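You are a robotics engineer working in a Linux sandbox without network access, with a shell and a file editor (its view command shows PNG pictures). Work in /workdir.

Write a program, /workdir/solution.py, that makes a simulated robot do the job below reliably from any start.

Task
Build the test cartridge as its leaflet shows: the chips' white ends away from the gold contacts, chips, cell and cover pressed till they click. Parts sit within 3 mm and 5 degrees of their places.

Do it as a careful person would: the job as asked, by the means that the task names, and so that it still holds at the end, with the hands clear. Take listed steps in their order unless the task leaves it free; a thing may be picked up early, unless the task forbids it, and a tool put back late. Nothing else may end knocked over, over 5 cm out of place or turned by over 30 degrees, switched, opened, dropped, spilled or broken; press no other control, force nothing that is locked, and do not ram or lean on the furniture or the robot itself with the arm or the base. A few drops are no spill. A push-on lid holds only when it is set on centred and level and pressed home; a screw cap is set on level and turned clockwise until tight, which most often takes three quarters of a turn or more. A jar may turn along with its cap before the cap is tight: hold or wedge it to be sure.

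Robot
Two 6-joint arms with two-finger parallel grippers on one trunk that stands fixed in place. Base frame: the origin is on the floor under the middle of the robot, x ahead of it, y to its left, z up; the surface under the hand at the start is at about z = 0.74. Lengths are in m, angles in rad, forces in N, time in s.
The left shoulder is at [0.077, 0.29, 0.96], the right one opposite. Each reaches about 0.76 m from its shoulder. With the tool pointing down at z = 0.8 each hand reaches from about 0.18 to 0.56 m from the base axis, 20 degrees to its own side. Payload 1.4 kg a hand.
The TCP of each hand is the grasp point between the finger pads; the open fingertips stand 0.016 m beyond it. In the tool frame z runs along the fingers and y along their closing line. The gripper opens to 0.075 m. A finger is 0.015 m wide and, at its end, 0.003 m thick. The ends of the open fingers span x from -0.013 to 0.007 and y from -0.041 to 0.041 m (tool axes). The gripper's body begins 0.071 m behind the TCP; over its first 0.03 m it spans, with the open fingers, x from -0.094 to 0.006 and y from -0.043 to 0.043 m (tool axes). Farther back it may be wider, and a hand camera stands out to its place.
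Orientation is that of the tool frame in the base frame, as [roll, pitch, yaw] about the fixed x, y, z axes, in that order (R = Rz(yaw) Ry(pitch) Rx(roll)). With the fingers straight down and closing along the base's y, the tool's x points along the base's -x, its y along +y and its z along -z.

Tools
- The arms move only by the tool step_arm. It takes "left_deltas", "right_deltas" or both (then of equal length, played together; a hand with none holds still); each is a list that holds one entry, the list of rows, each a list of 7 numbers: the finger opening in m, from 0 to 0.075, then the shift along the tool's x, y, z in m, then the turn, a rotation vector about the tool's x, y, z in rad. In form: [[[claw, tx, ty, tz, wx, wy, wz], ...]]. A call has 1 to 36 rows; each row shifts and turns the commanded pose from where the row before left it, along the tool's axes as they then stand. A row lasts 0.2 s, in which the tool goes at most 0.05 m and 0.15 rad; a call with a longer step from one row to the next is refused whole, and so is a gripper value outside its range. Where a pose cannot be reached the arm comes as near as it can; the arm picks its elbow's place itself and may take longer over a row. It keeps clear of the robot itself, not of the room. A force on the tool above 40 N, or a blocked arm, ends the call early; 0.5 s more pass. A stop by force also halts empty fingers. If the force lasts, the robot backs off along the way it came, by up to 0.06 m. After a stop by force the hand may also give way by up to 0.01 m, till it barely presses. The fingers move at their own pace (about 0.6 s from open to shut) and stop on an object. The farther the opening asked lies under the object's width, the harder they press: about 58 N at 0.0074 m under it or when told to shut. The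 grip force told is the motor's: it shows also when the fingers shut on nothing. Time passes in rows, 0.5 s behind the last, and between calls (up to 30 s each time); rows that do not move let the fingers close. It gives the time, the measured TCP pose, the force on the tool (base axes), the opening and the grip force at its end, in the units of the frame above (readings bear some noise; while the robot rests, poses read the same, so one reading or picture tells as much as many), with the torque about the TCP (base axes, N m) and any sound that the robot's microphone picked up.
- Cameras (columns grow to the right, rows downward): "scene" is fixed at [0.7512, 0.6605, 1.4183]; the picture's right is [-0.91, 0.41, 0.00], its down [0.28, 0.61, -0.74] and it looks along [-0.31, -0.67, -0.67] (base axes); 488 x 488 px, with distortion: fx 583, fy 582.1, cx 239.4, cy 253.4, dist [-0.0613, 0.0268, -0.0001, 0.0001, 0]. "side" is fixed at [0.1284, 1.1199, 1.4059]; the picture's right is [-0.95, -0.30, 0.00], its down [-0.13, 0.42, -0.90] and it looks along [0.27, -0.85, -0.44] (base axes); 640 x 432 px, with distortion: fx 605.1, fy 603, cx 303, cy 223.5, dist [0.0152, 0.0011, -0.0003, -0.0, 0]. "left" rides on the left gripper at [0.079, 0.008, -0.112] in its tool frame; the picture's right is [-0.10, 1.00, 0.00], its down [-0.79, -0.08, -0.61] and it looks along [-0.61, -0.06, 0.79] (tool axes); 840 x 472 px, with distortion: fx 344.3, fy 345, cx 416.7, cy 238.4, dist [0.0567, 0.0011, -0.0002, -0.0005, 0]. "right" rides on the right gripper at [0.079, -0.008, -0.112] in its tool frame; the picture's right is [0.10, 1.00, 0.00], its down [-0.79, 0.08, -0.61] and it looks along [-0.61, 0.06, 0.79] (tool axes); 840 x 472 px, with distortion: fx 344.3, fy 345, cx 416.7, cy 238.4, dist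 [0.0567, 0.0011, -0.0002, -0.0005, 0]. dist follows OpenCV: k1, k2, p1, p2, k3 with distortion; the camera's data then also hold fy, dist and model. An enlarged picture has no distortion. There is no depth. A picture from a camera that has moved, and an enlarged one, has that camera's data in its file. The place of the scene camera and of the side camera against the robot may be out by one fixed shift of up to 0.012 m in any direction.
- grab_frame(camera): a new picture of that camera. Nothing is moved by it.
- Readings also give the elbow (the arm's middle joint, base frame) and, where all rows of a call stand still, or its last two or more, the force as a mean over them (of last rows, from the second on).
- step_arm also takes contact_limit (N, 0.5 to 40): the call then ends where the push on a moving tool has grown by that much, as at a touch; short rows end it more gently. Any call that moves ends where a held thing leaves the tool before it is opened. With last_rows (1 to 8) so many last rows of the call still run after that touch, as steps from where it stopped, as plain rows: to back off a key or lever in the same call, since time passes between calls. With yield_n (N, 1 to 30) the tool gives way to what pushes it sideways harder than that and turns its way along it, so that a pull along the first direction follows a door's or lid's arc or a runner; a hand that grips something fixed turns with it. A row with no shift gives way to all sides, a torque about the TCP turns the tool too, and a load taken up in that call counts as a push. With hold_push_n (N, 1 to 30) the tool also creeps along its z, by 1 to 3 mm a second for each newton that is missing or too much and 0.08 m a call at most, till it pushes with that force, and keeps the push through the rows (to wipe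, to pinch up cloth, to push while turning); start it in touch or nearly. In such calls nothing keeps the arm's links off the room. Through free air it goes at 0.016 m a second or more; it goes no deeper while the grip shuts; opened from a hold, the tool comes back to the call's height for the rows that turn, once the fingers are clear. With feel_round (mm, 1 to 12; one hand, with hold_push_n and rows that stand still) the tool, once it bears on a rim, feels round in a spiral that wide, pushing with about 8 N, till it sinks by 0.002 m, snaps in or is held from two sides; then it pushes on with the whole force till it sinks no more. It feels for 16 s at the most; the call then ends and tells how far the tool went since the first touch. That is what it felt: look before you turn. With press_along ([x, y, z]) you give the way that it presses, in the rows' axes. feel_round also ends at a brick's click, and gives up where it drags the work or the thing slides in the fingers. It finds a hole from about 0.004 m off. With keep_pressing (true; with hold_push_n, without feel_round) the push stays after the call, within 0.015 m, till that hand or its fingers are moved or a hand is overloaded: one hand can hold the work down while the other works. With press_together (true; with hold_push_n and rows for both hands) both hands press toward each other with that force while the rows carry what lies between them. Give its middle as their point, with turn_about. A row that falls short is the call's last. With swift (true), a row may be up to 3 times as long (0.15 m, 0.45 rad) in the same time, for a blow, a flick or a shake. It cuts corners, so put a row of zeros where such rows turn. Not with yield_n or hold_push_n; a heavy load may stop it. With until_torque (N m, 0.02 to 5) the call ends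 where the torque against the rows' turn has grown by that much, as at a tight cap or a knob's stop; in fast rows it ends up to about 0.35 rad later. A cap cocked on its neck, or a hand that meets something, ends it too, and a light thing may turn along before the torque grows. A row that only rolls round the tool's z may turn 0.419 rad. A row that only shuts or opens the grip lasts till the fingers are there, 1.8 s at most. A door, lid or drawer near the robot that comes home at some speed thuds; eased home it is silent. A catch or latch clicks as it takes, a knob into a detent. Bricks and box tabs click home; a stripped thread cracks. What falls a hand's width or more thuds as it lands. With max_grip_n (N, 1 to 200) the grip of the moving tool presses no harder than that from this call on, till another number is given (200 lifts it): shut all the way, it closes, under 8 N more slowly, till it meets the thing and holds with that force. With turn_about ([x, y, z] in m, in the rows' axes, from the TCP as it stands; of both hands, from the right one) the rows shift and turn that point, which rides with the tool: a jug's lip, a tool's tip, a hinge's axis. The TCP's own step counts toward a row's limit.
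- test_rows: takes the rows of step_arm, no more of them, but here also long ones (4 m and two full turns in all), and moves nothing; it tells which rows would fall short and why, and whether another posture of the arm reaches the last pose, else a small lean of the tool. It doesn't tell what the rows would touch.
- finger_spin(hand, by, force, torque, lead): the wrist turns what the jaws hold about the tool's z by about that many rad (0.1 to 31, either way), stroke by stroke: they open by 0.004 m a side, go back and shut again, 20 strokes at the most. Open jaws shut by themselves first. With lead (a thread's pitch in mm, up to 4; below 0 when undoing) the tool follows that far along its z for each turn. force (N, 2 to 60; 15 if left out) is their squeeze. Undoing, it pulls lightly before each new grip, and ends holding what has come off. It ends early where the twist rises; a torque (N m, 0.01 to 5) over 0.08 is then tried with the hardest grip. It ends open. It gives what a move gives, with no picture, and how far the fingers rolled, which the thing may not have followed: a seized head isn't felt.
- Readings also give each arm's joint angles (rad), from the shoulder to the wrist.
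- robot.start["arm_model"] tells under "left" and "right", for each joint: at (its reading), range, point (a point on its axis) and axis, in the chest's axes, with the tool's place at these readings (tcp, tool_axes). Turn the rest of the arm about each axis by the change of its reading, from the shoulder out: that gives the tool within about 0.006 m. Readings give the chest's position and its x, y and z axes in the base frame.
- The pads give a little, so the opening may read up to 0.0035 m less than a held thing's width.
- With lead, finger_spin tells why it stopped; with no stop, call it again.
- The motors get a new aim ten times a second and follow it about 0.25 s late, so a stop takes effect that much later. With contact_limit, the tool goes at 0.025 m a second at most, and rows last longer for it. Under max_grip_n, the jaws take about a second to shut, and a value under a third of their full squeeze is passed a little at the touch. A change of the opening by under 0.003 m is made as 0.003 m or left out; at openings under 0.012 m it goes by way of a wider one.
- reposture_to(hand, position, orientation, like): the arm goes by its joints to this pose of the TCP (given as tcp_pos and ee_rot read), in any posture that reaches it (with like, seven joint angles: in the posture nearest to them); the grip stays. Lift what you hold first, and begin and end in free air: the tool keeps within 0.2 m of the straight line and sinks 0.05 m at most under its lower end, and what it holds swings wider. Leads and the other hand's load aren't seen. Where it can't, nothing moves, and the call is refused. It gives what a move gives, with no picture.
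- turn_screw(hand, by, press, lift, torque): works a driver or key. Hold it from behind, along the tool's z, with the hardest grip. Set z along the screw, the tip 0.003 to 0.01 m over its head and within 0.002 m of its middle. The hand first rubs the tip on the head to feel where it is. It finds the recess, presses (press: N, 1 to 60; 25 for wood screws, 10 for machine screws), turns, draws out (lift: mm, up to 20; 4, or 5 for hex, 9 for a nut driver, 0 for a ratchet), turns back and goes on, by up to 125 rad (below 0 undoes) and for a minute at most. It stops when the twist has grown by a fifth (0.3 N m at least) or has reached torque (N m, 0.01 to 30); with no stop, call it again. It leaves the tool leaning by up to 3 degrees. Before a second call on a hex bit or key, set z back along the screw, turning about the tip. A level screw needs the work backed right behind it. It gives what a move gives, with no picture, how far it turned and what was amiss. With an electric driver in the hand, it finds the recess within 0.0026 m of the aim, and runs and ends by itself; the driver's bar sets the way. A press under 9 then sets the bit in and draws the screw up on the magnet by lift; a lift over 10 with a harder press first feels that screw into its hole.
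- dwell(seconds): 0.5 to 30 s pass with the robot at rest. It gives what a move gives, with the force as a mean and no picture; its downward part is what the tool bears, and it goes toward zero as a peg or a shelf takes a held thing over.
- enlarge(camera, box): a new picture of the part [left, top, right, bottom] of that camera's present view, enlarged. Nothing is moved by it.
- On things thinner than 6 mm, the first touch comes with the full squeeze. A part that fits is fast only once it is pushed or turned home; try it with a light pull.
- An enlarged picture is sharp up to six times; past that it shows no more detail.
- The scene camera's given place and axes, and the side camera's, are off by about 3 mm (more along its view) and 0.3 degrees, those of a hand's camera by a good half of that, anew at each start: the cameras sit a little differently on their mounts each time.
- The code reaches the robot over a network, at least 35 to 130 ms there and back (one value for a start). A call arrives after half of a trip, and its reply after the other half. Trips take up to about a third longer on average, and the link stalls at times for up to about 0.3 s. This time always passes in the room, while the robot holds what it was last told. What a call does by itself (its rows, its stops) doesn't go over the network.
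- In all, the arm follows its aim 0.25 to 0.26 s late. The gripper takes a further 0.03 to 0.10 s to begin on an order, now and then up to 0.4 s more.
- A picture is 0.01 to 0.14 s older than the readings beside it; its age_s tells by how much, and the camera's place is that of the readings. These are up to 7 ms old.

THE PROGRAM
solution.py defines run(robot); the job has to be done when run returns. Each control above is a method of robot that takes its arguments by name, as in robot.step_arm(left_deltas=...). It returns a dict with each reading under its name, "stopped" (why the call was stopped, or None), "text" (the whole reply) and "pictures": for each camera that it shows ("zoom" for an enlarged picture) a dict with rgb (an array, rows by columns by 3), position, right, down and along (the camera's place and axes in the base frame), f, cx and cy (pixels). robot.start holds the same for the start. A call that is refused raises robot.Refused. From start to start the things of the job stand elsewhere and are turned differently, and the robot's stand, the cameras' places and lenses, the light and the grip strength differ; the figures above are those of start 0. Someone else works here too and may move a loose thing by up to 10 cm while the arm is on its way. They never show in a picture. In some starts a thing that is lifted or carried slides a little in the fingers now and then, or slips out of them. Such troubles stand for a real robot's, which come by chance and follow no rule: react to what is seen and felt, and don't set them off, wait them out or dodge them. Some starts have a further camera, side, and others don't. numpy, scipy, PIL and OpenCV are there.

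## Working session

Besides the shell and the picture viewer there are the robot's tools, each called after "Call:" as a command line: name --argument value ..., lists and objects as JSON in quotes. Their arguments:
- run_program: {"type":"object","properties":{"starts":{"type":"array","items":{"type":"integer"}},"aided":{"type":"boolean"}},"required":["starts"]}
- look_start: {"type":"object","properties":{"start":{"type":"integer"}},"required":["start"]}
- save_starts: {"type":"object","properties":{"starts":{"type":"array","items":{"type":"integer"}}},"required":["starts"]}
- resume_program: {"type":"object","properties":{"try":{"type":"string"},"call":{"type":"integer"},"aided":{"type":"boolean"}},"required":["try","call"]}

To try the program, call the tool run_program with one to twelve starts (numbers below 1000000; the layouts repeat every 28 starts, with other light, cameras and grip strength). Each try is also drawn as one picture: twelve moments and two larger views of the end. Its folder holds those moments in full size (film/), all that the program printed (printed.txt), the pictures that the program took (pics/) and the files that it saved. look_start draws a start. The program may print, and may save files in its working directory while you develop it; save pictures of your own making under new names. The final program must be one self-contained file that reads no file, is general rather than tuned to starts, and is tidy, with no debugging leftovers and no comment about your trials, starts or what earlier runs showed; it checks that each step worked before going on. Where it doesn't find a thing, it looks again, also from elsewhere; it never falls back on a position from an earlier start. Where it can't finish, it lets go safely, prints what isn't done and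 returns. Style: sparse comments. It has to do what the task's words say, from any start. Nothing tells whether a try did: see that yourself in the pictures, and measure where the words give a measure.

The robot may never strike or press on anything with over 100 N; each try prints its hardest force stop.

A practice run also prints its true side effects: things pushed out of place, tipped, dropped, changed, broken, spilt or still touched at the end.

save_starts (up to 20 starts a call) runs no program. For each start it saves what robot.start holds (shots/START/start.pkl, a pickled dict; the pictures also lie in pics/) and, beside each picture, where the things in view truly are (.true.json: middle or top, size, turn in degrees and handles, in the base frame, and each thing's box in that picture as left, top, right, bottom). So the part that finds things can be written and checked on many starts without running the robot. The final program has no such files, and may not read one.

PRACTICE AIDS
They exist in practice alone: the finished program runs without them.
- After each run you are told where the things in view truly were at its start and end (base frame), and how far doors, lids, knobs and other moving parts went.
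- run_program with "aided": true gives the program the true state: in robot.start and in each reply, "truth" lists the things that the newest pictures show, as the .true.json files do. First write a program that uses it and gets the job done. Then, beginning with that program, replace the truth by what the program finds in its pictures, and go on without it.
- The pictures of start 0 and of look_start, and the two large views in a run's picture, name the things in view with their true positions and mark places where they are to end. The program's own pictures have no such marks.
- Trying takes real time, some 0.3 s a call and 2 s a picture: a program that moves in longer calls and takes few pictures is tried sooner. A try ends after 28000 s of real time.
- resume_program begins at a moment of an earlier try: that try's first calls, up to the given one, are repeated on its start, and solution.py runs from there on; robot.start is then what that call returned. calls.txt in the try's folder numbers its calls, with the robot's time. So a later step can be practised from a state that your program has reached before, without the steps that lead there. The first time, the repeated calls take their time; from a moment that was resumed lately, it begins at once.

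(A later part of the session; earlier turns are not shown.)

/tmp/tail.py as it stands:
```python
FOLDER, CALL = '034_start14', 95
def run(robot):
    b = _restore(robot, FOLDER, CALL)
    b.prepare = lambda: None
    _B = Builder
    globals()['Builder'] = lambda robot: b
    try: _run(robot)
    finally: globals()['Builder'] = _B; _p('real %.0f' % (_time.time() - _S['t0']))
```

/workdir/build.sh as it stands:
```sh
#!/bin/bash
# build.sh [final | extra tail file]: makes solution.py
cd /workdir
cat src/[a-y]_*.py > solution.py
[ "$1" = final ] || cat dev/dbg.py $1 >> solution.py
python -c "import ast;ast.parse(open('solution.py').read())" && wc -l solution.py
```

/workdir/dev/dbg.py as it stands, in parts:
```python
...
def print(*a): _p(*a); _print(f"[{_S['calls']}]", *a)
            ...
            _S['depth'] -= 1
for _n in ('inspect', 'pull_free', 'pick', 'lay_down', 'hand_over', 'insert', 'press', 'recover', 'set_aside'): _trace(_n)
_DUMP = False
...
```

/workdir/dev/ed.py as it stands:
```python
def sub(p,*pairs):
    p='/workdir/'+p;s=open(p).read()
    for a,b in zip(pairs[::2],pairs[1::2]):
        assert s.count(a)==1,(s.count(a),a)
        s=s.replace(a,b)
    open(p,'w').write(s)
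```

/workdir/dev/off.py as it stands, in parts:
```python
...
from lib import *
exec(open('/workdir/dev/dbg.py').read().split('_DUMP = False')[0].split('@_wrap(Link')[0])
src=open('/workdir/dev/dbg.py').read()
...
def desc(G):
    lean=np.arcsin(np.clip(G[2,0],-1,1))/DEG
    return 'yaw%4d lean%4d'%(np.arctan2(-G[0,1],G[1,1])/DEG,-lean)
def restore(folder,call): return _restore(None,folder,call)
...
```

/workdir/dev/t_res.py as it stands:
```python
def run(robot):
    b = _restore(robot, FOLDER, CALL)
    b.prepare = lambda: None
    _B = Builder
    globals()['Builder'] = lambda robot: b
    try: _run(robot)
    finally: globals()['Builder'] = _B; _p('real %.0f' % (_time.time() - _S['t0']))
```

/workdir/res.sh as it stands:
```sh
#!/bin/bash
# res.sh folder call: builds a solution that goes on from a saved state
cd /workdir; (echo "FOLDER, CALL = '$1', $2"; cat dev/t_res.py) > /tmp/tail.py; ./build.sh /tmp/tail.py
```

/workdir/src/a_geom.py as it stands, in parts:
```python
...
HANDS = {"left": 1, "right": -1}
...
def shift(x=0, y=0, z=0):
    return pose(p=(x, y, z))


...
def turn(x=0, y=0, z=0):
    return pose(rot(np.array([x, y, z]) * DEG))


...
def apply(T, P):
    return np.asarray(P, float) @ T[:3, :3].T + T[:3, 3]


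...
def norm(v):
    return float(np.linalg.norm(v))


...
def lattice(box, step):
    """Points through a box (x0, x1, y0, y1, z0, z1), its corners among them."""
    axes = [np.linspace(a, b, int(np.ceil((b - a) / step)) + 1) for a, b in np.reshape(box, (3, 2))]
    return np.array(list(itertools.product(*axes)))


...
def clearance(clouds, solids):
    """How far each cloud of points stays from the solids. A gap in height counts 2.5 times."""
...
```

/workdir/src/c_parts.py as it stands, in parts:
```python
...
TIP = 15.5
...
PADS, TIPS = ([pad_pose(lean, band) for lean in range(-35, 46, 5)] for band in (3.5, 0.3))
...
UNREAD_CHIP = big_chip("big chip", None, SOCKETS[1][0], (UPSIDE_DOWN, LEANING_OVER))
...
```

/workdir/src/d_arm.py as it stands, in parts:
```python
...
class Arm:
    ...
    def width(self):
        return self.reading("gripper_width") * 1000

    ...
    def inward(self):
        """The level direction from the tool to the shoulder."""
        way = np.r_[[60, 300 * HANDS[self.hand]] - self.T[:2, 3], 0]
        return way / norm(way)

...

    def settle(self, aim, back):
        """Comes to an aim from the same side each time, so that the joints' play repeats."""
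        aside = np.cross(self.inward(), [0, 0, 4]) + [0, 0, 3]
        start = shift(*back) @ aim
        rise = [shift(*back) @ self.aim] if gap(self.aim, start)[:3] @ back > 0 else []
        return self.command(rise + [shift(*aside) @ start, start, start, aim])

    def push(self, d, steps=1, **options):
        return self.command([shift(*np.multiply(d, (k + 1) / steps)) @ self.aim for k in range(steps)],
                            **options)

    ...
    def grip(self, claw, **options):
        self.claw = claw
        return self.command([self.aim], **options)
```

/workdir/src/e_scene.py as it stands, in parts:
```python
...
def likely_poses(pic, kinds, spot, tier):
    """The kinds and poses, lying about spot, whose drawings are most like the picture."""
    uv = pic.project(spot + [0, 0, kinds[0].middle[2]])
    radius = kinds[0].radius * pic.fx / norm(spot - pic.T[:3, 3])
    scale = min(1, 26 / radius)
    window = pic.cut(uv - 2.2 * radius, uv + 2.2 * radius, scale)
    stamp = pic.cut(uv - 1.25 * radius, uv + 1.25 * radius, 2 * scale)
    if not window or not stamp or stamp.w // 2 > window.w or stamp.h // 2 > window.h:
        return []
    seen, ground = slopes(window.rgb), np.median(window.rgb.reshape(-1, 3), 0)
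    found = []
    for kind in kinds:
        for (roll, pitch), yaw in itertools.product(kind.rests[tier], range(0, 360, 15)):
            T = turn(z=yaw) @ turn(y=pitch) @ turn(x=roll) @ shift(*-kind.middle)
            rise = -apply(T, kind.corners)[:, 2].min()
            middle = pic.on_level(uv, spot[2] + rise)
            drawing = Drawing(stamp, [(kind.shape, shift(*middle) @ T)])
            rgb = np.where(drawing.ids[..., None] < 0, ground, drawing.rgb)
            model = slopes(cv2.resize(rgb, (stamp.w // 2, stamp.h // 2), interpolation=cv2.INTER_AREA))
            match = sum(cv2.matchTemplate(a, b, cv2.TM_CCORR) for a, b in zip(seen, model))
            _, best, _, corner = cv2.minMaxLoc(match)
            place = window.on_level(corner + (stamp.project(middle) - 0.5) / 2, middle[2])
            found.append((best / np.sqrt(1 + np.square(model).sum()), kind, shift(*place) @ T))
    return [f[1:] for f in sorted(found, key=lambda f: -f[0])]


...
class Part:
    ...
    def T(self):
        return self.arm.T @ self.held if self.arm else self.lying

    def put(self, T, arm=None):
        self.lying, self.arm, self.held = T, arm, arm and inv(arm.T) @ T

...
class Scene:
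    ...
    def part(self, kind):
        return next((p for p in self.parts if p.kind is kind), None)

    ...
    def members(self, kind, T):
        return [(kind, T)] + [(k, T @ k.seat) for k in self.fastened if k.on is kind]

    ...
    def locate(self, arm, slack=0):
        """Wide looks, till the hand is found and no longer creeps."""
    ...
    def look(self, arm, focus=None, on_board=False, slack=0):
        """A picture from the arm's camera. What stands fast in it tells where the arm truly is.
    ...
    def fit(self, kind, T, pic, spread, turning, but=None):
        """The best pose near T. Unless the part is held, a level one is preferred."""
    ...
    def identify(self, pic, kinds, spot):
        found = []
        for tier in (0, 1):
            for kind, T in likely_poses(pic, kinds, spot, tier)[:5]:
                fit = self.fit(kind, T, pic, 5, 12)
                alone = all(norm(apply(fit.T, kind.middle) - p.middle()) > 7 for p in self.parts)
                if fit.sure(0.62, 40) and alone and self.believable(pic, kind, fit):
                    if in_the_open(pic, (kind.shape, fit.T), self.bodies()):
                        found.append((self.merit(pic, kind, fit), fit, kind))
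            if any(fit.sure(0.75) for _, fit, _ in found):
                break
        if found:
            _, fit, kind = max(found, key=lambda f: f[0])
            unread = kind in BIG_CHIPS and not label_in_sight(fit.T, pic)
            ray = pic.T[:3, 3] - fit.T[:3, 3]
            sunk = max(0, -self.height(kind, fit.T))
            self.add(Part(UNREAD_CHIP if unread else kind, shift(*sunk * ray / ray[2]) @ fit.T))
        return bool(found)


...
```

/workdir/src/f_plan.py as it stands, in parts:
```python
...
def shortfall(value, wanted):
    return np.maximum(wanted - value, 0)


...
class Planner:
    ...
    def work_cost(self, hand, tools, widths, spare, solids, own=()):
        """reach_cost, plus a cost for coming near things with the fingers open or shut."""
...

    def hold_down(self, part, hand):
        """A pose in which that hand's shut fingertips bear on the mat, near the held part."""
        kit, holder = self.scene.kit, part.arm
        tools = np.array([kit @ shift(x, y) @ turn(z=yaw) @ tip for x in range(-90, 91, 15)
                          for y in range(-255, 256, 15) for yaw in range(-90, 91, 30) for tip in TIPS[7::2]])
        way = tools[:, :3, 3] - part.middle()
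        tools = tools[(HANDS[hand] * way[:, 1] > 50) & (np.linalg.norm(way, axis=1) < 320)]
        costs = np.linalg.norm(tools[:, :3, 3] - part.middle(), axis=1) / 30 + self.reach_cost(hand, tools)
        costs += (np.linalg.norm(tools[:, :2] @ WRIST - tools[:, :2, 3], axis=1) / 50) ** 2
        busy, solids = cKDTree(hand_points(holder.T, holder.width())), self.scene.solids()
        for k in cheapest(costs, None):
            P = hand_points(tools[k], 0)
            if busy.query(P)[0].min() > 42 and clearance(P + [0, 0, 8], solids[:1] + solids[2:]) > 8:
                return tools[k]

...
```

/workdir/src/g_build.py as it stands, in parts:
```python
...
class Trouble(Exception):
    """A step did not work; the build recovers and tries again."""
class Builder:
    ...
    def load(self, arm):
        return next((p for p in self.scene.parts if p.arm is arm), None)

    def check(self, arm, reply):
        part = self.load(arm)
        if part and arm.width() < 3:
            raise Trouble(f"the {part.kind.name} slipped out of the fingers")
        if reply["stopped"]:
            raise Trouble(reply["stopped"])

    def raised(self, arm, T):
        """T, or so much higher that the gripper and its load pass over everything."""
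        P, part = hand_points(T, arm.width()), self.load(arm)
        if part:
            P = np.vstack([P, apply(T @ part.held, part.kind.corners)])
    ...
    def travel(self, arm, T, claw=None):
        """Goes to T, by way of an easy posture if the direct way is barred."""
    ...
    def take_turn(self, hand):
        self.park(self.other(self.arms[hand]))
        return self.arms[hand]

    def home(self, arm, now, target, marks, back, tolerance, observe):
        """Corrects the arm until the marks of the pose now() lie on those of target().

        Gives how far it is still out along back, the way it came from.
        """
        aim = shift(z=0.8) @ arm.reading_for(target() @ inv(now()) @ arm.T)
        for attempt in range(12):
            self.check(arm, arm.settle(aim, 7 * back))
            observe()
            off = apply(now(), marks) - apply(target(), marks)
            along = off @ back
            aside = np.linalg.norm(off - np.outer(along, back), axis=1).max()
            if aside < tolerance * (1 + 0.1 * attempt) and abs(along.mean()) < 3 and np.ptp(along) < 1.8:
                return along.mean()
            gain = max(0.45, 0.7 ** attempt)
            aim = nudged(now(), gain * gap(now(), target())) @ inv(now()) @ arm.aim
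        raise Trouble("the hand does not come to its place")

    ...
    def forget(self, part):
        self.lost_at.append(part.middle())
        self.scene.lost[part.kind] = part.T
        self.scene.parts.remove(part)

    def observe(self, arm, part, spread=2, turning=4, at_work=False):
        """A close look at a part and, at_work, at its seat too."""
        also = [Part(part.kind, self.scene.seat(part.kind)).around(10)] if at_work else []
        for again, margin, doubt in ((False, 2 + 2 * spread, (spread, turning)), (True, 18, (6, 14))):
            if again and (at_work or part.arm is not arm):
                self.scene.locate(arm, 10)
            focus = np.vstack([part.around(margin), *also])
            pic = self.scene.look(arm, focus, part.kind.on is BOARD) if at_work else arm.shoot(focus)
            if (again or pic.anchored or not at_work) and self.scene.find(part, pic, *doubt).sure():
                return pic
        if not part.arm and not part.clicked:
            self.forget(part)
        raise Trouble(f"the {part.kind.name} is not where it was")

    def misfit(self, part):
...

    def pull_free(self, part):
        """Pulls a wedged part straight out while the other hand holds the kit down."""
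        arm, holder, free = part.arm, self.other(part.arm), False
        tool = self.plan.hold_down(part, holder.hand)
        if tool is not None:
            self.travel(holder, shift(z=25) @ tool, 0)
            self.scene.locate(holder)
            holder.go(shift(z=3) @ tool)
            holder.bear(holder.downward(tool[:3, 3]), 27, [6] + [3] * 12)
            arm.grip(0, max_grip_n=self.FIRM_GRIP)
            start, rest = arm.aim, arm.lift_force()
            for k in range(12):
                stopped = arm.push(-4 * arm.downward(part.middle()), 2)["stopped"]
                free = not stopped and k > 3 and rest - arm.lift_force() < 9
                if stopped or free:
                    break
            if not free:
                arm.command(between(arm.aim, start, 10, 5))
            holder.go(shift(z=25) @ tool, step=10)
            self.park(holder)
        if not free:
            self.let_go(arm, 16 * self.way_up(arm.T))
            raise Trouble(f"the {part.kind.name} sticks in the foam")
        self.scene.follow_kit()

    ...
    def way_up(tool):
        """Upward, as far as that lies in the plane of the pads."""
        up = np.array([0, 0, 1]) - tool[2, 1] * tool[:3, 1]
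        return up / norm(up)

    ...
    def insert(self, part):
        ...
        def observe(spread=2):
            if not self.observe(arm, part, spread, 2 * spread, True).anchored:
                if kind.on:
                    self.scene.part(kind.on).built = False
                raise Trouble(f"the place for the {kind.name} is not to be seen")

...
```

```bash
cd /workdir; cut -c1-200 runs/037_start14/log.txt | head -120
```

```text
[ 95] PICK memory chip [467.4 130.1 758.1] yaw -177 tilt 1 t=107 real=1
[ 98]   close left w 15.8 [463.1 129.4 777.6] yaw 3 tilt 156
[102]   home 2 [-1.1  0.7  1.6] [ 1.1 -0.2  0.2 -0.2 -0.   0. ] look 0.86
[105]   gripped 14.8 [ 1.4  0.1  0.1 -0.2 -0.1 -0. ]
[105]   PULL_FREE memory chip [466.4 129.2 757.2] yaw -177 tilt 4 t=120 real=21
[107]     look right wide [15.9 -2.7 -2.4 -1.7 -0.2  1.1] 0.75 1347
[111]     right [5. 4. 5.] [450.1  -7.6 769.7]
[112]     right [-4. -2.  8.] [450.3  -7.8 768.7]
[113]     right [-4. -4. 11.] [449.2  -7.1 767.9]
[114]     right [ 3.  2. 16.] [449.7  -8.  767.6]
[115]     right [ 2.  2. 20.] [449.8  -8.4 766.9]
[116]     right [ 2.  0. 22.] [449.7  -8.5 766.4]
[117]     right [-1. -2. 25.] [448.9  -8.1 765.5]
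[118]     right [-1. -0. 27.] [447.9  -9.5 764.2]
[120]     left [ 2. -1. -6.] [449.5 125.4 780.7]
[121]     left [ -4.   4. -11.] [449.  123.9 781.7]
[122]     left [ -2.   3. -12.] [449.9 124.6 783.2]
[123]     left [  1.  -0. -16.] [449.8 123.9 785.2]
[124]     left [  1.   0. -17.] [450.6 124.2 788.6]
[125]     left [  2.   1. -17.] [451.  123.8 791.2]
[126]     left [ 1. -0. -2.] [460.1 121.6 804.8]
[129]     kit [538.3  21.  751. ] yaw 0 tilt 0 0.0
[130]   find memory chip True [-1.1 -0.4 -0.9 -6.2 14.6  0.1] 0.86 127
[130] LAY_DOWN memory chip [476.3 124.7 781.2] yaw -177 tilt 12 t=152 real=97
[139] PICK memory chip [394.  125.6 741.5] yaw -120 tilt 0 t=162 real=114
[143]   close left w 15.8 [394.9 127.2 762.9] yaw -120 tilt 160
[147]   home 2 [2.9 1.4 1.7] [-0.6  0.8  0.1 -0.1 -0.1 -0.2] look 0.77
[150]   gripped 14.8 [-2.4  0.4 -1.4  0.1  0.2  0.1]
[152] INSERT memory chip [390.4 125.8 755.9] yaw -120 tilt 0 t=179 real=137
[163]   home 4 [-0.3 -1.5  2.2] [-0.5  0.1  1.3] [-0.8  1.7  0.2] [-0.3 -0.1 -0.6 -0.  -0.2 -0.1] look 0.76
[165]   misfit [0.3 5.  0.3] [-0.3  0.1  5.   0.1 -0.3 -0.1]
[168]   *** heard: snap
[169]   bear True [ 2. -1.  6.] [ 3. -2. 12.] [ 1. -0. 15.] grip 51 [527.2  20.  785.9] yaw -1 tilt 159
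[172] misfit [0.7 0.8 0.4] [ 0.6  0.   0.8  0.2 -0.3 -0.3]
[172] PICK big chip [418.1  86.7 751.7] yaw -145 tilt 117 t=203 real=197
[172] Trouble: there is no way to take the big chip
[172] RECOVER t=203 real=197
[175] kit [538.7  21.2 751. ] yaw 0 tilt 0 0.0
[176] search left [372.   82.6 904. ] yaw -0 tilt 175
[178] FOUND big chip [418.   86.  751.9] yaw -145 tilt 120
[178] identify program chip [423.1  77.4 740. ] True (2.7s)
[178] PICK big chip [418.   86.  751.9] yaw -145 tilt 120 t=214 real=216
[178] Trouble: there is no way to take the big chip
[178] RECOVER t=214 real=216
[181] kit [539.4  21.3 751. ] yaw 0 tilt 0 0.0
[182] search left [372.7  82.9 902.8] yaw -0 tilt 175
[184] FOUND big chip [418.  86. 752.] yaw -145 tilt 120
[184] identify program chip [423.3  78.3 740. ] True (2.7s)
[184] PICK big chip [418.  86. 752.] yaw -145 tilt 120 t=228 real=233
[184] Trouble: there is no way to take the big chip
[184] RECOVER t=228 real=233
[187] kit [539.2  21.1 751. ] yaw 0 tilt 0 0.0
[188] search left [373.6  83.  902.4] yaw -0 tilt 175
[190] FOUND big chip [418.   86.  751.9] yaw -145 tilt 120
[190] identify program chip [423.8  77.5 740. ] True (2.9s)
[190] PICK big chip [418.   86.  751.9] yaw -145 tilt 120 t=241 real=252
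[190] Trouble: there is no way to take the big chip
[190] RECOVER t=241 real=252
[193] kit [538.8  21.1 751. ] yaw 0 tilt 0 0.0
[194] search left [373.8  82.1 902.4] yaw -0 tilt 175
[196] identify program chip [423.6  77.9 740. ] False (2.9s)
[197] identify program chip [ 599.2 -204.7  751. ] False (2.4s)
[198] identify program chip [493.9 243.5 751. ] False (2.6s)
[199] identify program chip [ 560.7 -145.5  751. ] False (2.9s)
[200] identify program chip [493.5 189.2 751. ] False (2.8s)
[201] search left [ 316.   140.6 1004.3] yaw -0 tilt 160
[203] identify program chip [ 607.6 -155.9  751. ] False (2.2s)
[204] identify program chip [ 555.9 -189.7  751. ] False (2.8s)
[205] FOUND program chip [528.2  43.6 762.3] yaw -0 tilt 0
[205] identify program chip [512.7  31.8 761. ] True (1.1s)
[205] PICK program chip [528.2  43.6 762.3] yaw -0 tilt 0 t=273 real=317
[208]   close left w 36.5 [528.8  43.9 782.5] yaw -90 tilt 161
[210]   home 1  [ 0.3 -0.3  2.5  0.5 -0.1  0.1] look 0.81
[212]   find program chip False [ 0.  -0.2  0.  -0.4  0.1 -0. ] 0.42 64
[213]   look again left wide [ 0.7  1.7  0.4 -0.  -0.3  0.2] 0.78 1185
[217]   gripped 37.1 [-0.5  0.5 -2.1  1.3  0.1  0.1]
[219] INSERT program chip [528.2  42.6 775.6] yaw -0 tilt 0 t=296 real=346
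[221]   look left wide [0. 0. 0. 0. 0. 0.] 0.39 333
[223]   look again left wide [0. 0. 0. 0. 0. 0.] 0.38 335
[224]   look left zoom [0. 0. 0. 0. 0. 0.] 0.18 269
[225]   look again left wide [0. 0. 0. 0. 0. 0.] 0.39 338
[226]   look left zoom [0. 0. 0. 0. 0. 0.] 0.20 291
[226] Trouble: the place for the program chip is not to be seen
[226] RECOVER t=300 real=358
[228]   SET_ASIDE program chip [526.4  66.  801. ] yaw -0 tilt 1 t=303 real=361
[230]     STOP stopped in row 14 (left hand): the force on the tool changed by as much as was asked; the 
[233] kit [536.8  20.7 751. ] yaw 0 tilt 0 0.0
[233] misfit [0.6 0.  0. ] [ 0.2 -0.5  0.   0.   0.   0. ]
[233] INSPECT board [524.2  20.9 758. ] yaw 0 tilt 0 t=312 real=374
[235]   RESTATE
[237]   find board False [-3.5  2.7 -1.   0.3  0.6  0. ] 0.10 261
[239]   find board False [-3.8  2.7 -0.7  0.3  0.9 -0.1] 0.12 248
[239] Trouble: the board is not where it was
[239] RECOVER t=316 real=386
[242] kit [538.4  21.1 751. ] yaw 0 tilt 0 0.0
[243] search left [449.6  22.  893.1] yaw -0 tilt 165
[245] find board False [ 1.8  0.6 -2.  -0.3  0.  -1.9] 0.02 18
[246] find board False [ 0.4 -0.8  0.7  0.  -0.7 -0.2] 0.09 215
[247] find board False [-1.9  2.6  0.2 -0.  -0.5 -0.2] 0.12 351
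[248] FOUND board [584.4 112.5 754. ] yaw 75 tilt 1
[248] identify board [581.4 115.1 751. ] True (1.3s)
[249] identify program chip [492.3 133.1 751. ] False (2.7s)
[250] identify program chip [586.4 232.  751. ] False (2.6s)
[251] identify program chip [580.3 115.8 751. ] False (2.5s)
[252] identify program chip [586.3 173.4 751. ] False (2.5s)
[253] identify program chip [628.5  89.1 751. ] False (2.5s)
[253] PICK board [584.4 112.5 754. ] yaw 75 tilt 1 t=330 real=434
[256]   close left w 38.0 [585.9 118.2 772.5] yaw -15 tilt 155
[260]   home 2 [0.9 0.7 3.4] [-0.4 -0.3  1.1 -0.3 -0.1 -0.1] look 0.88
[263]   gripped 37.1 [ 0.1 -0.8 -1.1 -0.2 -0.1 -0.1]
[265] INSERT board [585.3 113.4 763.1] yaw 75 tilt 1 t=360 real=455
[272]   home 2 [0.6 2.1 1.4] [-0.2 -0.3  1.   0.1  0.1  0.1] look 0.79
[274]   misfit [0.3 0.9 1. ] [0.1 0.2 0.9 0.3 0.9 0.1]
[277] misfit [0.5 0.6 0.3] [ 0.5  0.1  0.6  0.2  0.3 -0. ]
[278] search left [ 317.5  140.2 1005.2] yaw -0 tilt 160
[280] find program chip False [-0.4  1.9 -0.9 -0.1 -0.1  0.2] 0.17 31
[281] find program chip False [ 0.  -0.  -0.  -0.1 -0.1  0. ] 0.00 0
[282] identify program chip [513.2  33.  761. ] False (2.9s)
[283] identify program chip [ 613.4 -211.2  751. ] False (2.0s)
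[284] FOUND big chip [418.5  86.5 752. ] yaw -145 tilt 120
```

```bash
cd /workdir; python - <<'E'
import sys; sys.path.insert(0,'dev')
from ed import sub
sub('src/f_plan.py','''    def hold_down(self''','''    def sweep(self, part):
        """The hand, first pose and shift with which shut fingers push the part into the open."""
        corners, middle, solids = apply(part.T, part.kind.corners), part.middle(), self.scene.solids(part)
        tips = np.array([turn(z=yaw) @ tip for yaw in range(-60, 61, 30) for tip in TIPS[7::3]])
        low, options = corners[:, 2].min(), [(np.inf, None, None, None)]
        for angle, level in itertools.product(range(0, 360, 30), np.arange(low + 2.5, corners[:, 2].max() - 2, 2.5)):
            way = turn(z=angle)[:3, 0]
            behind = ((middle - corners) @ way).max() + 8
            goal = apply(shift(*(behind + 6) * way + [0, 0, 5]) @ part.T, lattice(part.kind.bounds, 8))
            there = shortfall(clearance(goal, solids), 12) + abs(goal[:, 0].mean() - 400) / 50 + (level - low) / 3
            tools = shift(*(middle - behind * way)[:2], level) @ tips
            for hand in HANDS:
                costs = np.max([self.work_cost(hand, shift(*s * way) @ tools, np.zeros(len(tools)), 0, solids)
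                                for s in np.linspace(0, behind + 12, 4)], 0)
                options.append((costs.min() + there, hand, tools[costs.argmin()], (behind + 12) * way))
        return min(options, key=lambda option: option[0])[1:]

    def hold_down(self''')
sub('src/g_build.py','''                self.forget(part)
                raise Trouble(f"there is no way to take the {part.kind.name}")
''','''                self.dislodge(part)
                raise Trouble(f"the {part.kind.name} could not be gripped where it lay")
''','''    def pull_free(self, part):''','''    def dislodge(self, part):
        """Pushes a part away from what keeps the fingers off it."""
        (hand, tool, way), up = self.plan.sweep(part), np.array([0, 0, 1.0])
        if hand:
            arm = self.take_turn(hand)
            self.travel(arm, shift(z=35) @ tool, 0)
            self.scene.locate(arm)
            self.observe(arm, part, 5, 8)
            out = self.home(arm, lambda: arm.T, lambda: shift(z=16) @ tool, [[0, 0, TIP]], up, 1.5,
                            lambda: self.scene.look(arm))
            arm.push(-(16 + out) * up, 2)
            arm.push(way, 8)
            part.put(shift(*0.7 * way) @ part.T)
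        self.forget(part)

    def pull_free(self, part):''')
sub('src/e_scene.py','''        found = []
        for tier in (0, 1):
''','''        found, known = [], [apply(T, k.middle) for p in self.parts for k, T in self.members(p.kind, p.T)]
        for tier in (0, 1):
''','''all(norm(apply(fit.T, kind.middle) - p.middle()) > 7 for p in self.parts)''','''all(norm(apply(fit.T, kind.middle) - middle) > 7 for middle in known)''')
sub('dev/dbg.py',"""('inspect', 'pull_free',""","""('inspect', 'dislodge', 'pull_free',""")
E
cat dev/lib.py | head -12; cat > /tmp/t.py <<'E'
import sys; sys.path.insert(0,'/workdir/dev')
from off import *
import time
out=sys.stdout.write
b=restore('037_start14',172); sc=b.scene
p=[p for p in sc.parts if p.kind is UNREAD_CHIP][0]
t=time.time(); h,T,w=b.plan.sweep(p); out(f"{h} {desc(T)} {apply(T,[0,0,TIP])} {w} {p.middle()} {apply(p.T,p.kind.corners)[:,2]} {time.time()-t}\n")
E
cd /tmp; python t.py
```

```text
import sys,os,pickle,json,glob,time
sys.path.insert(0,'/workdir/dev')
for f in sorted(glob.glob('/workdir/src/[a-y]_*.py')): exec(compile(open(f).read(),f,'exec'))
from mont import mont
np.set_printoptions(precision=2,suppress=True,linewidth=170)
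def readpose(s,h): return pose(Rotation.from_euler('xyz',s[h+'_ee_rot']).as_matrix(),np.array(s[h+'_tcp_pos'])*1000)
def overlay(pic,bodies,count=None,scale=1):
    d=Drawing(pic,bodies);e=d.outline(count or len(bodies),4)
    im=cv2.resize(pic.rgb[:,:,::-1],None,fx=scale,fy=scale).copy()
    for u,v in np.rint((e['uv']+.5)*scale-.5).astype(int): im[v,u]=(255,0,255)
    return im,np.clip(d.rgb[:,:,::-1],0,255).astype('u1')
def show(ims,cols=2,w=None): mont(ims,'/workdir/view/a.png',cols,w)
left yaw -59 lean   0 [429.49  67.73 742.5 ] [-14.73  25.51   0.  ] [420.64  83.07 749.38] [744.72 740.14 758.77 754.2  744.57 740.   758.62 754.05] 1.3094336986541748
```

```bash
cd /workdir; ./res.sh 037_start14 172
```

```text
2270 solution.py
```

Call:
resume_program --try "037_start14" --call 172

```text
start 14: the program ran to its end; ended at 501 s after 247 calls; force stops 0; side effects: none; picture: runs/038_start14/film.png
truly, at the start (base frame, m): cartridge board middle [0.573, 0.205, 0.767], turned -90.0 degrees; program chip middle [0.406, 0.082, 0.749], turned -55.0 degrees; picture chip middle [0.433, 0.032, 0.756], turned 94.0 degrees; memory chip middle [0.452, 0.129, 0.764], turned 93.0 degrees; logic chip middle [0.48, -0.105, 0.763], turned -90.0 degrees; coin cell middle [0.48, -0.175, 0.763], turned -90.0 degrees; cartridge cover middle [0.573, -0.165, 0.761], turned -90.0 degrees
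truly, at the end (base frame, m): cartridge board middle [0.511, 0.021, 0.762], turned -90.0 degrees; program chip middle [0.515, 0.066, 0.765], turned -89.0 degrees; picture chip middle [0.515, 0.043, 0.766], turned -90.0 degrees; memory chip middle [0.515, 0.02, 0.765], turned -91.0 degrees; logic chip middle [0.515, 0.001, 0.765], turned -90.0 degrees; coin cell middle [0.517, -0.021, 0.765], turned -90.0 degrees; cartridge cover middle [0.511, 0.02, 0.764], turned -90.0 degrees
[179] Trouble: the big chip could not be gripped where it lay
[419] The cartridge is built.
```

```bash
cd /workdir; cut -c1-200 runs/038_start14/log.txt | head -60; head -3 runs/037_start14/calls.txt
```

```text
[172] PICK big chip [418.1  86.7 751.7] yaw -145 tilt 117 t=203 real=146
[172]   DISLODGE big chip [418.1  86.7 751.7] yaw -145 tilt 117 t=203 real=146
[177]     home 1  [ 1.1 -0.3  2.5 -0.2 -0.  -0.3] look 0.87
[179] Trouble: the big chip could not be gripped where it lay
[179] RECOVER t=213 real=162
[182] kit [538.8  21.1 751. ] yaw 0 tilt 0 0.0
[183] search left [362.6 102.1 903.2] yaw -0 tilt 175
[185] FOUND big chip [413.1  91.5 750.6] yaw -152 tilt 179
[185] identify program chip [417.3  92.1 740. ] True (1.2s)
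[185] PICK big chip [413.1  91.5 750.6] yaw -152 tilt 179 t=222 real=179
[188]   close left w 15.8 [412.5  90.4 756.4] yaw 28 tilt 175
[192]   home 2 [2.  0.7 1.2] [-0.7 -0.4 -0.1  0.2 -0.2  0.1] look 0.83
[195]   gripped 14.8 [-1.5  0.3 -0.5  0.1 -0.3  0.1]
[197] HAND_OVER big chip [411.3  90.4 766. ] yaw -152 tilt 179 t=236 real=200
[202]   look right wide [-3.2 -4.  -1.4 -0.9  0.9  0.5] 0.85 29
[204]   look again right wide [-0.1 -3.  -1.6  0.3 -0.2  0.1] 0.86 35
[205]   read True big chip -> program chip [ -3.6  -9.9  -1.8   6.1 169.7  57.7]
[205]   close right w 36.5 [364.9 -24.9 856.3] yaw 85 tilt 106
[209]   home 2 [-0.5 -6.3  1.4] [ 1.2  0.5 -0.6  0.2 -0.1 -0. ] look 0.86
[212]   gripped 35.9 [ 0.8 -0.4 -0.8 -0.2 -0.2  0.2]
[216] LAY_DOWN program chip [365.5  -1.4 860.9] yaw -30 tilt 109 t=265 real=251
[225] PICK program chip [356.7 -13.1 741.3] yaw 46 tilt 1 t=278 real=271
[229]   close left w 36.5 [355.5 -11.7 763.7] yaw -45 tilt 160
[231]   home 1  [-0.5  0.1  1.   0.3  0.3  0. ] look 0.83
[236]   gripped 35.5 [-0.2 -0.4 -1.   0.4  0.4  0.1]
[238] INSERT program chip [356.6 -15.4 755.7] yaw 45 tilt 0 t=295 real=293
[259]   find program chip True [ 0.2  1.3 -1.3  8.9 -0.6  0.6] 0.88 395
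[261]   home 10 [ 0.  -1.2  1.8] [-0.2 -0.5 -0.2] [-1.   1.   1.4] [ 0.6 -0.2  1.1] [ 1.  -0.8  0.8] [ 1.  -1.2  0.7] [-0.7 -1.4  1. ] [ 0.9 -1.5  1.3] [-0.6  1.6 -0.8] [ 0.5 -0.1 -1.1  4.1 -0.6  0.5]
[263]   misfit [0.4 5.  4.4] [ 0.3  0.1  5.   4.3 -0.7  0.5]
[268]   *** heard: snap
[269]   bear True [-4.  2.  5.] [ 4. -2. 11.] [ 3. -1. 14.] [ 2. -2. 18.] [-3.  0. 22.] grip 40 [528.2  66.4 786.6] yaw -89 tilt 167
[272] misfit [0.6 0.8 3.9] [ 0.4  0.2  0.8  3.9 -0.3  0.4]
[272] PRESS program chip [528.6  66.1 760.7] yaw 0 tilt 4 t=331 real=372
[278]   home 2 [ 0.3 -0.7  3.8] [ 0.1 -0.4  0.2 -0.   0.1  0.1] look 0.82
[285]   bear True [ 0. -0.  1.] [ 4. -1. 11.] [ 3.  0. 14.] [ 4.  0. 20.] [-0.  1. 22.] [-1.  3. 25.] grip 0 [529.   66.2 788. ] yaw -90 tilt 160
[287] PICK logic chip [ 494.7 -103.2  758.2] yaw 0 tilt 0 t=346 real=396
[291]   close right w 26.4 [ 493.9 -107.2  780.3] yaw 90 tilt 150
[295]   home 2 [-2.6  1.5  2.7] [-0.1  0.3  0.3 -0.4 -0.2  0.1] look 0.78
[298]   gripped 27.3 [-0.2 -0.  -0.2 -0.2 -0.2 -0. ]
[300] INSERT logic chip [ 494.  -104.4  771.6] yaw 0 tilt 1 t=365 real=418
[307]   home 2 [-1.1  1.9  1.3] [-0.1  0.4  0.7 -0.5 -0.   0.2] look 0.83
[309]   misfit [0.2 4.5 0.5] [-0.2 -0.   4.5 -0.1 -0.5  0.2]
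[312]   *** heard: snap
[313]   bear True [2. 1. 5.] [ 4.  2. 10.] [-2. -0. 10.] grip 41 [527.9  -2.  786.7] yaw 90 tilt 151
[316] misfit [0.5 0.3 0.5] [ 0.4 -0.2  0.3  0.3 -0.4  0.1]
[316] PICK coin cell [ 495.1 -173.7  761.1] yaw 0 tilt 1 t=381 real=467
[319]   close right w 24.6 [ 494.  -176.3  779.2] yaw 90 tilt 154
[325]   home 3 [-1.1  1.7  2.7] [ 0.4 -1.4 -2. ] [-0.7 -0.5  1.4  0.2 -0.  -0.2] look 0.81
[328]   gripped 23.4 [-0.1 -0.4 -0.9  0.1 -0.5 -0.1]
[330] INSERT coin cell [ 493.1 -171.1  774.6] yaw 1 tilt 3 t=395 real=491
[345]   home 6 [-2.5  1.6  3.1] [ 1.2 -0.4  0.1] [ 0.8 -0.1 -0.2] [-0.5 -0.7 -1.2] [-0.9 -0.1  0.7] [-0.4 -0.3  1.   0.1 -0.4 -0. ] look 0.69
[347]   misfit [0.7 1.3 0.4] [ 0.2  0.5  1.3 -0.1 -0.4  0.5]
[354]   bear False [-4. -2.  5.] [ 2. -0. 14.] [ 1. -1. 18.] [-0. -1. 20.] [-1. -3. 25.] [-3. -4. 28.] grip 40 [530.  -25.1 779.3] yaw 90 tilt 154
[357] misfit [0.6 1.9 0.4] [ 0.3 -0.5  1.9  0.3  0.1  0.1]
[357] PRESS coin cell [530.6 -21.6 764. ] yaw 0 tilt 0 t=422 real=556
[365]   home 3 [-0.1  1.5  1.2] [-1.1 -0.   0.1] [ 0.4  0.9  1.2 -0.1 -0.1 -0.2] look 0.79
[368]   *** heard: snap
[369]   bear True [-5. -2.  2.] [ 3.  2. 12.] [ 2.  1. 14.] grip 0 [530.2 -20.2 784.6] yaw 30 tilt 160
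[371] PICK cover [ 586.5 -162.4  752.2] yaw 0 tilt 0 t=438 real=579
[374]   close right w 58.8 [ 584.7 -206.8  777.8] yaw 90 tilt 163
1 2.0 s step_arm
2 2.1 s enlarge
3 4.4 s step_arm
```

```bash
cd /workdir; cat runs/026_start*/log.txt runs/034_start*/log.txt runs/038*/log.txt | grep -o 'home [0-9]*' | sort -k2 -n | uniq -c; grep -h -E 'home ([6-9]|1[0-9])' runs/026_start*/log.txt runs/034_start*/log.txt | cut -c1-250
```

```text
      1 home 0
     44 home 1
    108 home 2
     40 home 3
     12 home 4
      7 home 5
      4 home 6
      1 home 7
      1 home 8
      2 home 10
      1 home 12
[211]   home 12 [36.4 -8.5 -2.1] [ 16.9 -10.8   0.2] [ 2.5 -6.1  5.1] [ 1.6 -4.   5.9] [-1.5 -8.2  4.9] [ 3.1 -6.8  6.2] [-2.2 -6.4  5. ] [ 1.  -3.3  5.7] [-2.1 -8.4  4.7] [ 0.5 -5.9  4.9] [ -1.1 -10.7   5.2] [ 1.4 -8.8  5.9 -1.2 -0.6  0.3] look 0.81
[139]   home 10 [-0.1  0.7  1.5] [-0.2  0.9  0.9] [-0.7 -0.7  0.7] [ 0.1 -1.3  0. ] [-0.3 -0.9 -0.4] [ 0.9  0.2 -0.5] [0.5 1.2 2.2] [-0.3  0.9  0.6] [1.  1.2 0.1] [-0.5 -0.   0.   0.1 -0.1 -0.2] look 0.80
[250]   home 6 [-3.   3.3  2.6] [1.1 1.  0.7] [ 0.4 -2.3 -0.1] [ 1.9 -1.2 -0.1] [1.3 1.1 1.1] [ 0.3  0.2 -0.6 -3.   0.4 -0.5] look 0.75
[ 62]   home 6 [0.9 1.2 2.7] [-2.1  1.3 -1.4] [ 2.  -1.3  0.1] [ 0.2 -1.3 -1.1] [ 0.7 -0.9  1.4] [-0.6  0.2  0.1 -0.1 -0.2  0.1] look 0.86
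[271]   home 7 [0.7 1.2 3.4] [ 0.5 -0.9 -0.3] [ 0.9 -0.9  0.6] [-0.2 -1.   0.7] [-1.1 -0.3  0.4] [ 0.8 -0.3 -0.9] [-0.5 -0.2 -0.4 -0.1  0.1 -0.1] look 0.78
[351]   home 6 [-0.5 -0.1  4.4] [ 0.6 -1.2  0.9] [-0.7 -0.9 -1.9] [ 1.9 -0.1 -0.8] [-1.2  1.6 -1.1] [ 0.3  0.4  0.6 -0.2 -0.1 -0. ] look 0.92
[296]   home 8 [-2.4  1.9  1.2] [-0.1  0.5  0.9] [0.6 0.1 1.2] [ 0.7  0.2 -0.3] [ 0.3 -0.7 -1. ] [-0.4 -1.   1. ] [ 0.2 -0.8 -0.8] [ 0.  -0.6  0.3  0.2 -0.4 -0. ] look 0.69
```

```bash
cd /workdir; cut -c1-180 runs/034_start12/log.txt | sed -n '14,45p'; echo ...;  cut -c1-180 runs/034_start12/log.txt | awk -F'[][]' '$2>=312' | head -50
```

```text
[ 16] identify program chip [393.4  -1.7 740. ] True (1.6s)
[ 17] FOUND memory chip [506.5 219.7 752.1] yaw 139 tilt 0
[ 17] identify program chip [508.1 216.5 751. ] True (2.8s)
[ 18] identify program chip [509.7 216.6 751. ] False (3.3s)
[ 19] identify program chip [ 582.  -101.7  751. ] False (3.1s)
[ 21] search right [ 316.2 -131.  1004.9] yaw 0 tilt 160
[ 22] look right wide [-7.2 -1.8 -3.1  0.1 -0.3 -0.7] 0.84 669
[ 25] identify program chip [554. 208. 751.] False (3.2s)
[ 26] identify program chip [546.8 264.1 751. ] False (3.1s)
[ 27] identify program chip [472.6 293.3 751. ] False (4.1s)
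[ 29] search left [ 405.4  260.  1006.1] yaw -0 tilt 160
[ 30] look left wide [-2.8 -4.2  0.2 -0.8  0.2 -0.1] 0.88 636
[ 33] FOUND program chip [548.5 354.1 748.5] yaw -122 tilt 26
[ 33] identify program chip [552.3 361.4 740. ] True (0.9s)
[ 33] PICK board [566.9 252.8 763.5] yaw 0 tilt 0 t=57 real=106
[ 35]   look left wide [ 0.1 -5.8 -1.1  0.1  0.9 -0.2] 0.95 251
[ 38]   close left w 40.0 [569.8 254.2 782.7] yaw 98 tilt 150
[ 42]   home 2 [0.1 2.  2.2] [ 0.4  0.6 -0.6  0.1  0.1  0.2] look 0.95
[ 44]   find board True [ 0.1  0.2  0.2  0.   0.  -0.1] 0.61 1376
[ 45]   gripped 37.8 [ 0.5 -0.4 -0.6 -0.4 -0.1  0.1]
[ 47] INSERT board [565.9 246.7 777.3] yaw 8 tilt 0 t=75 real=137
[ 48]   STOP stopped in row 6 (left hand): the held thing left the tool; the commanded pose is now the 
[ 48] Trouble: stopped in row 6 (left hand): the held thing left the tool; the commanded pose is now the measured one
[ 48] RECOVER t=77 real=141
[ 50]   SET_ASIDE board [545.3 156.3 805.2] yaw 4 tilt 0 t=78 real=143
[ 51]     STOP stopped in row 16 (left hand): the force on the tool changed by as much as was asked; the 
[ 55] RESTATE
[ 55] search left [483.8 155.  897.7] yaw -0 tilt 170
[ 57] find board False [-3.6  0.1 -1.5 -0.8 -0.6 -0.6] 0.15 340
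[ 58] find board False [ 0.1  2.6  1.8  0.2 -0.1  0.1] 0.13 292
[ 59] find board False [ 1.2 -0.5 -2.   1.5 -0.1  3.3] 0.04 116
[ 60] FOUND board [561.9 210.2 762.1] yaw 6 tilt 10
...
[313]   look again right wide [-0.4  1.1 -4.4 -0.1  1.   0.1] 0.82 148
[316]   find cover False [-1.5  2.7 -2.7 -0.2  0.2  1.3] 0.09 28
[318]   find cover False [-1.4  2.9 -5.4 -0.2  0.2  1.4] 0.09 25
[318] Trouble: the cover is not where it was
[318] RECOVER t=404 real=814
[321] search right [ 492.4 -118.1  892.5] yaw -0 tilt 165
[323] find cover False [-1.9 -1.9  0.9 -0.1  0.4 -0.3] 0.17 121
[324] find cover False [-2.3  1.4 -0.3  0.1  0.1  1.6] 0.08 47
[325] identify cover [499.2  66.3 761. ] False (1.9s)
[326] FOUND cover [585.1 -44.8 751.5] yaw 1 tilt 1
[326] identify cover [586.4 -12.2 751. ] True (1.3s)
[326] PICK cover [585.1 -44.8 751.5] yaw 1 tilt 1 t=419 real=840
[329]   close right w 58.8 [584.6 -89.  775.2] yaw -89 tilt 154
[333]   home 2 [ 0.9 -1.8  0.2] [-0.1 -1.1  0.7  0.1 -0.3 -0.2] look 0.94
[336]   gripped 58.6 [ 0.3  0.1 -0.8  0.3 -0.3 -0.1]
[338]   find cover True [  3.3  -1.2 -12.8  -0.1   0.3  -0.6] 0.85 254
[338] LAY_DOWN cover [586.3 -46.2 751.9] yaw 1 tilt 1 t=438 real=866
[339]   STOP stopped in row 1 (right hand): the held thing left the tool; the commanded pose is now the
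[339] Trouble: stopped in row 1 (right hand): the held thing left the tool; the commanded pose is now the measured one
[339] RECOVER t=440 real=868
[343]   RESTATE
[344] search right [486.7 -46.  877.8] yaw 0 tilt 155
[346] find cover False [-0.4  3.5 -4.4  0.1 -1.5 -0.2] 0.19 126
[347] find cover True [ 5.9 -0.9 -6.7 -0.2 -1.2  4. ] 0.82 536
[347] FOUND cover [592.1 -46.7 750.9] yaw 5 tilt 0
[347] PICK cover [592.1 -46.7 750.9] yaw 5 tilt 0 t=453 real=888
[350]   close right w 61.75 [594.3 -91.2 775.4] yaw -100 tilt 150
[354]   home 2 [ 0.2 -1.1  3. ] [ 0.3 -0.2 -1.   0.   0.2  0.1] look 0.93
[357]   gripped 57.6 [ 0.3  0.2 -1.4  0.2  0.   0.2]
[359]   find cover False [-0.4  2.3  0.6  0.   0.6  0.9] 0.33 108
[360]   find cover True [ 0.8  8.   0.5 -0.3  0.   0.9] 0.87 235
[360] LAY_DOWN cover [602.4 -37.9 767.1] yaw -9 tilt 0 t=469 real=916
[369] PICK cover [338.7 -38.2 738.7] yaw 30 tilt 0 t=480 real=937
[373]   close left w 58.0 [338.3 -36.9 763.5] yaw -60 tilt 160
[377]   home 2 [1.5 0.4 3. ] [-0.1 -0.6 -0.2  0.1 -0.  -0.3] look 0.91
[380]   gripped 57.6 [ 0.3 -1.1 -1.1  0.   0.1  0. ]
[382] INSERT cover [337.3 -39.2 753.8] yaw 30 tilt 0 t=500 real=972
[393]   home 4 [-0.5 -5.   3.6] [-0.3  3.8  0.1] [1.1 1.9 0.3] [ 0.   0.5 -0.1  0.   0.   0.1] look 0.92
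[395]   misfit [0.3 1.6 0. ] [ 0.1  0.2  1.6  0.  -0.   0.1]
[398]   *** heard: snap
[399]   bear True [ 3. -2.  4.] [ 4. -2. 13.] [ 4.  1. 18.] grip 41 [503.6  69.5 782.8] yaw -90 tilt 161
[402] misfit [0.6 0.5 0.1] [-0.1  0.3  0.5  0.1  0.1  0.2]
[402] RECOVER t=521 real=1021
[404] The cartridge is built.
[404] real 1025 {'step_arm': 601, 'enlarge': 232, 'grab_frame': 74} cpu 97
```

```bash
cd /workdir; sed -n '44,56p' runs/034_start12/calls.txt; cut -c1-180 runs/034_start12/log.txt | sed -n '45,62p'; python - <<'E'
import pickle
for c in (47,48,50):
    d=pickle.load(open(f'/workdir/runs/034_start12/s{c:03d}.pkl','rb'))['readings']; print(c,d['time_s'],d['left_gripper_width'],d['left_grip_force'],d['left_wrist_force'],d['left_tcp_pos'], d['text'][:200].replace('\n',' | '))
E
ls runs/034_start12/film | head -20
```

```text
44 71.7 s enlarge
45 73.5 s step_arm
46 74.6 s step_arm
47 74.7 s enlarge
48 76.7 s step_arm
49 77.5 s step_arm
50 78.5 s step_arm
51 82.5 s step_arm
52 83.5 s step_arm
53 84.7 s step_arm
54 88.9 s step_arm
55 89.7 s reposture_to
56 89.8 s grab_frame
[ 60] FOUND board [561.9 210.2 762.1] yaw 6 tilt 10
[ 60] identify board [550.2 221.1 751. ] True (1.6s)
[ 60] PICK board [561.9 210.2 762.1] yaw 6 tilt 10 t=90 real=171
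[ 63]   close left w 38.0 [565.9 208.6 781.9] yaw 96 tilt 164
[ 69]   home 3 [-0.3  2.5  1.6] [ 0.9  0.8 -0.2] [-0.5 -0.  -0.6 -0.1 -0.2  0. ] look 0.93
[ 74]   gripped 37.4 [ 0.3 -0.6 -0.7 -0.4  0.   0.1]
[ 76] INSERT board [561.7 207.7 774.9] yaw 6 tilt 10 t=110 real=202
[ 89]   home 5 [0.5 1.8 1.2] [0.8 0.  1.2] [-0.3 -0.8  0.1] [ 0.8 -0.9 -0.3] [-0.3 -0.2  0.  -0.2 -0.1 -0.2] look 0.92
[ 91]   misfit [0.6 0.6 0.5] [-0.3 -0.4  0.6  0.1  0.4 -0.2]
[ 94] misfit [0.7 0.4 0.5] [ 0.3 -0.5  0.4 -0.2  0.5 -0.1]
[ 94] PICK program chip [548.5 354.1 748.5] yaw -122 tilt 26 t=128 real=252
[ 97]   close left w 15.8 [547.  360.9 766.4] yaw 60 tilt 166
[ 99]   home 1  [ 0.2  1.1  2.3 -0.6 -0.3  0.2] look 0.81
[102]   gripped 14.7 [ 0.8  1.8 -0.6 -0.6 -0.3  0.1]
[104] LAY_DOWN program chip [544.5 354.5 763.4] yaw -123 tilt 26 t=140 real=272
[113] PICK program chip [548.7 312.7 751.6] yaw -180 tilt 0 t=149 real=292
[116]   close left w 36.5 [548.3 309.9 773.6] yaw 90 tilt 165
[118]   home 1  [ 0.2  0.6  2.7 -0.5 -0.1  0.1] look 0.95
47 74.6 0.0378 20.6 [-5.7, -2.1, -1.1] [0.5771, 0.2586, 0.7992] 1.47 times; it has an f, cx and cy of its own
48 76.7 0.0256 0.0 [-1.3, 0.8, 1.1] [0.5581, 0.1652, 0.8086] time_s: 76.7 | left_tcp_pos: [0.5581, 0.1652, 0.8086] | left_ee_rot: [-3.103, -0.532, -1.487] | left_wrist_force: [-1.3, 0.8, 1.1] | left_ft_torque: [0.07, 0.03, -0.02] | left_gripper_width: 0.0256 | left_grip_fo
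50 78.5 0.0 41.4 [3.7, -0.9, -3.0] [0.5579, 0.1655, 0.8279] time_s: 78.5 | left_tcp_pos: [0.5579, 0.1655, 0.8279] | left_ee_rot: [-3.107, -0.532, -1.483] | left_wrist_force: [3.7, -0.9, -3.0] | left_ft_torque: [0.0, -0.02, -0.02] | left_gripper_width: 0.0 | left_grip_forc
00_0s.png
01_25s.png
02_52s.png
03_77s.png
04_104s.png
05_134s.png
06_178s.png
07_223s.png
08_284s.png
09_356s.png
10_448s.png
11_528s.png
```

```bash
cd /workdir; python - <<'E'
import sys; sys.path.insert(0,'dev')
from ed import sub
sub('src/g_build.py','''            part = self.load(arm)
            if part:
                arm.grip(0)
                if arm.width() < 3:
                    self.forget(part)
            if arm in self.parked:
                continue
            arm.push(-25 * arm.T[:3, 2] if arm.T[2, 2] > -0.6 else 20 * self.way_up(arm.T), 2)
            if self.load(arm):
''','''            part = self.load(arm)
            if part:
                arm.grip(0)
            if arm not in self.parked:
                arm.push(-25 * arm.T[:3, 2] if arm.T[2, 2] > -0.6 else 20 * self.way_up(arm.T), 2)
            if part and arm.width() < 3:
                self.forget(part)
            if self.load(arm):
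''','''arm.settle(aim, 7 * back))''','''arm.settle(aim, 7 * back, 4 if attempt < 4 else 8))''')
sub('src/d_arm.py','''    def settle(self, aim, back):''','''    def settle(self, aim, back, detour):''','''np.cross(self.inward(), [0, 0, 4]) + [0, 0, 3]''','''detour * (np.cross(self.inward(), [0, 0, 1]) + [0, 0, 0.75])''')
E
./build.sh
```

```text
2261 solution.py
```

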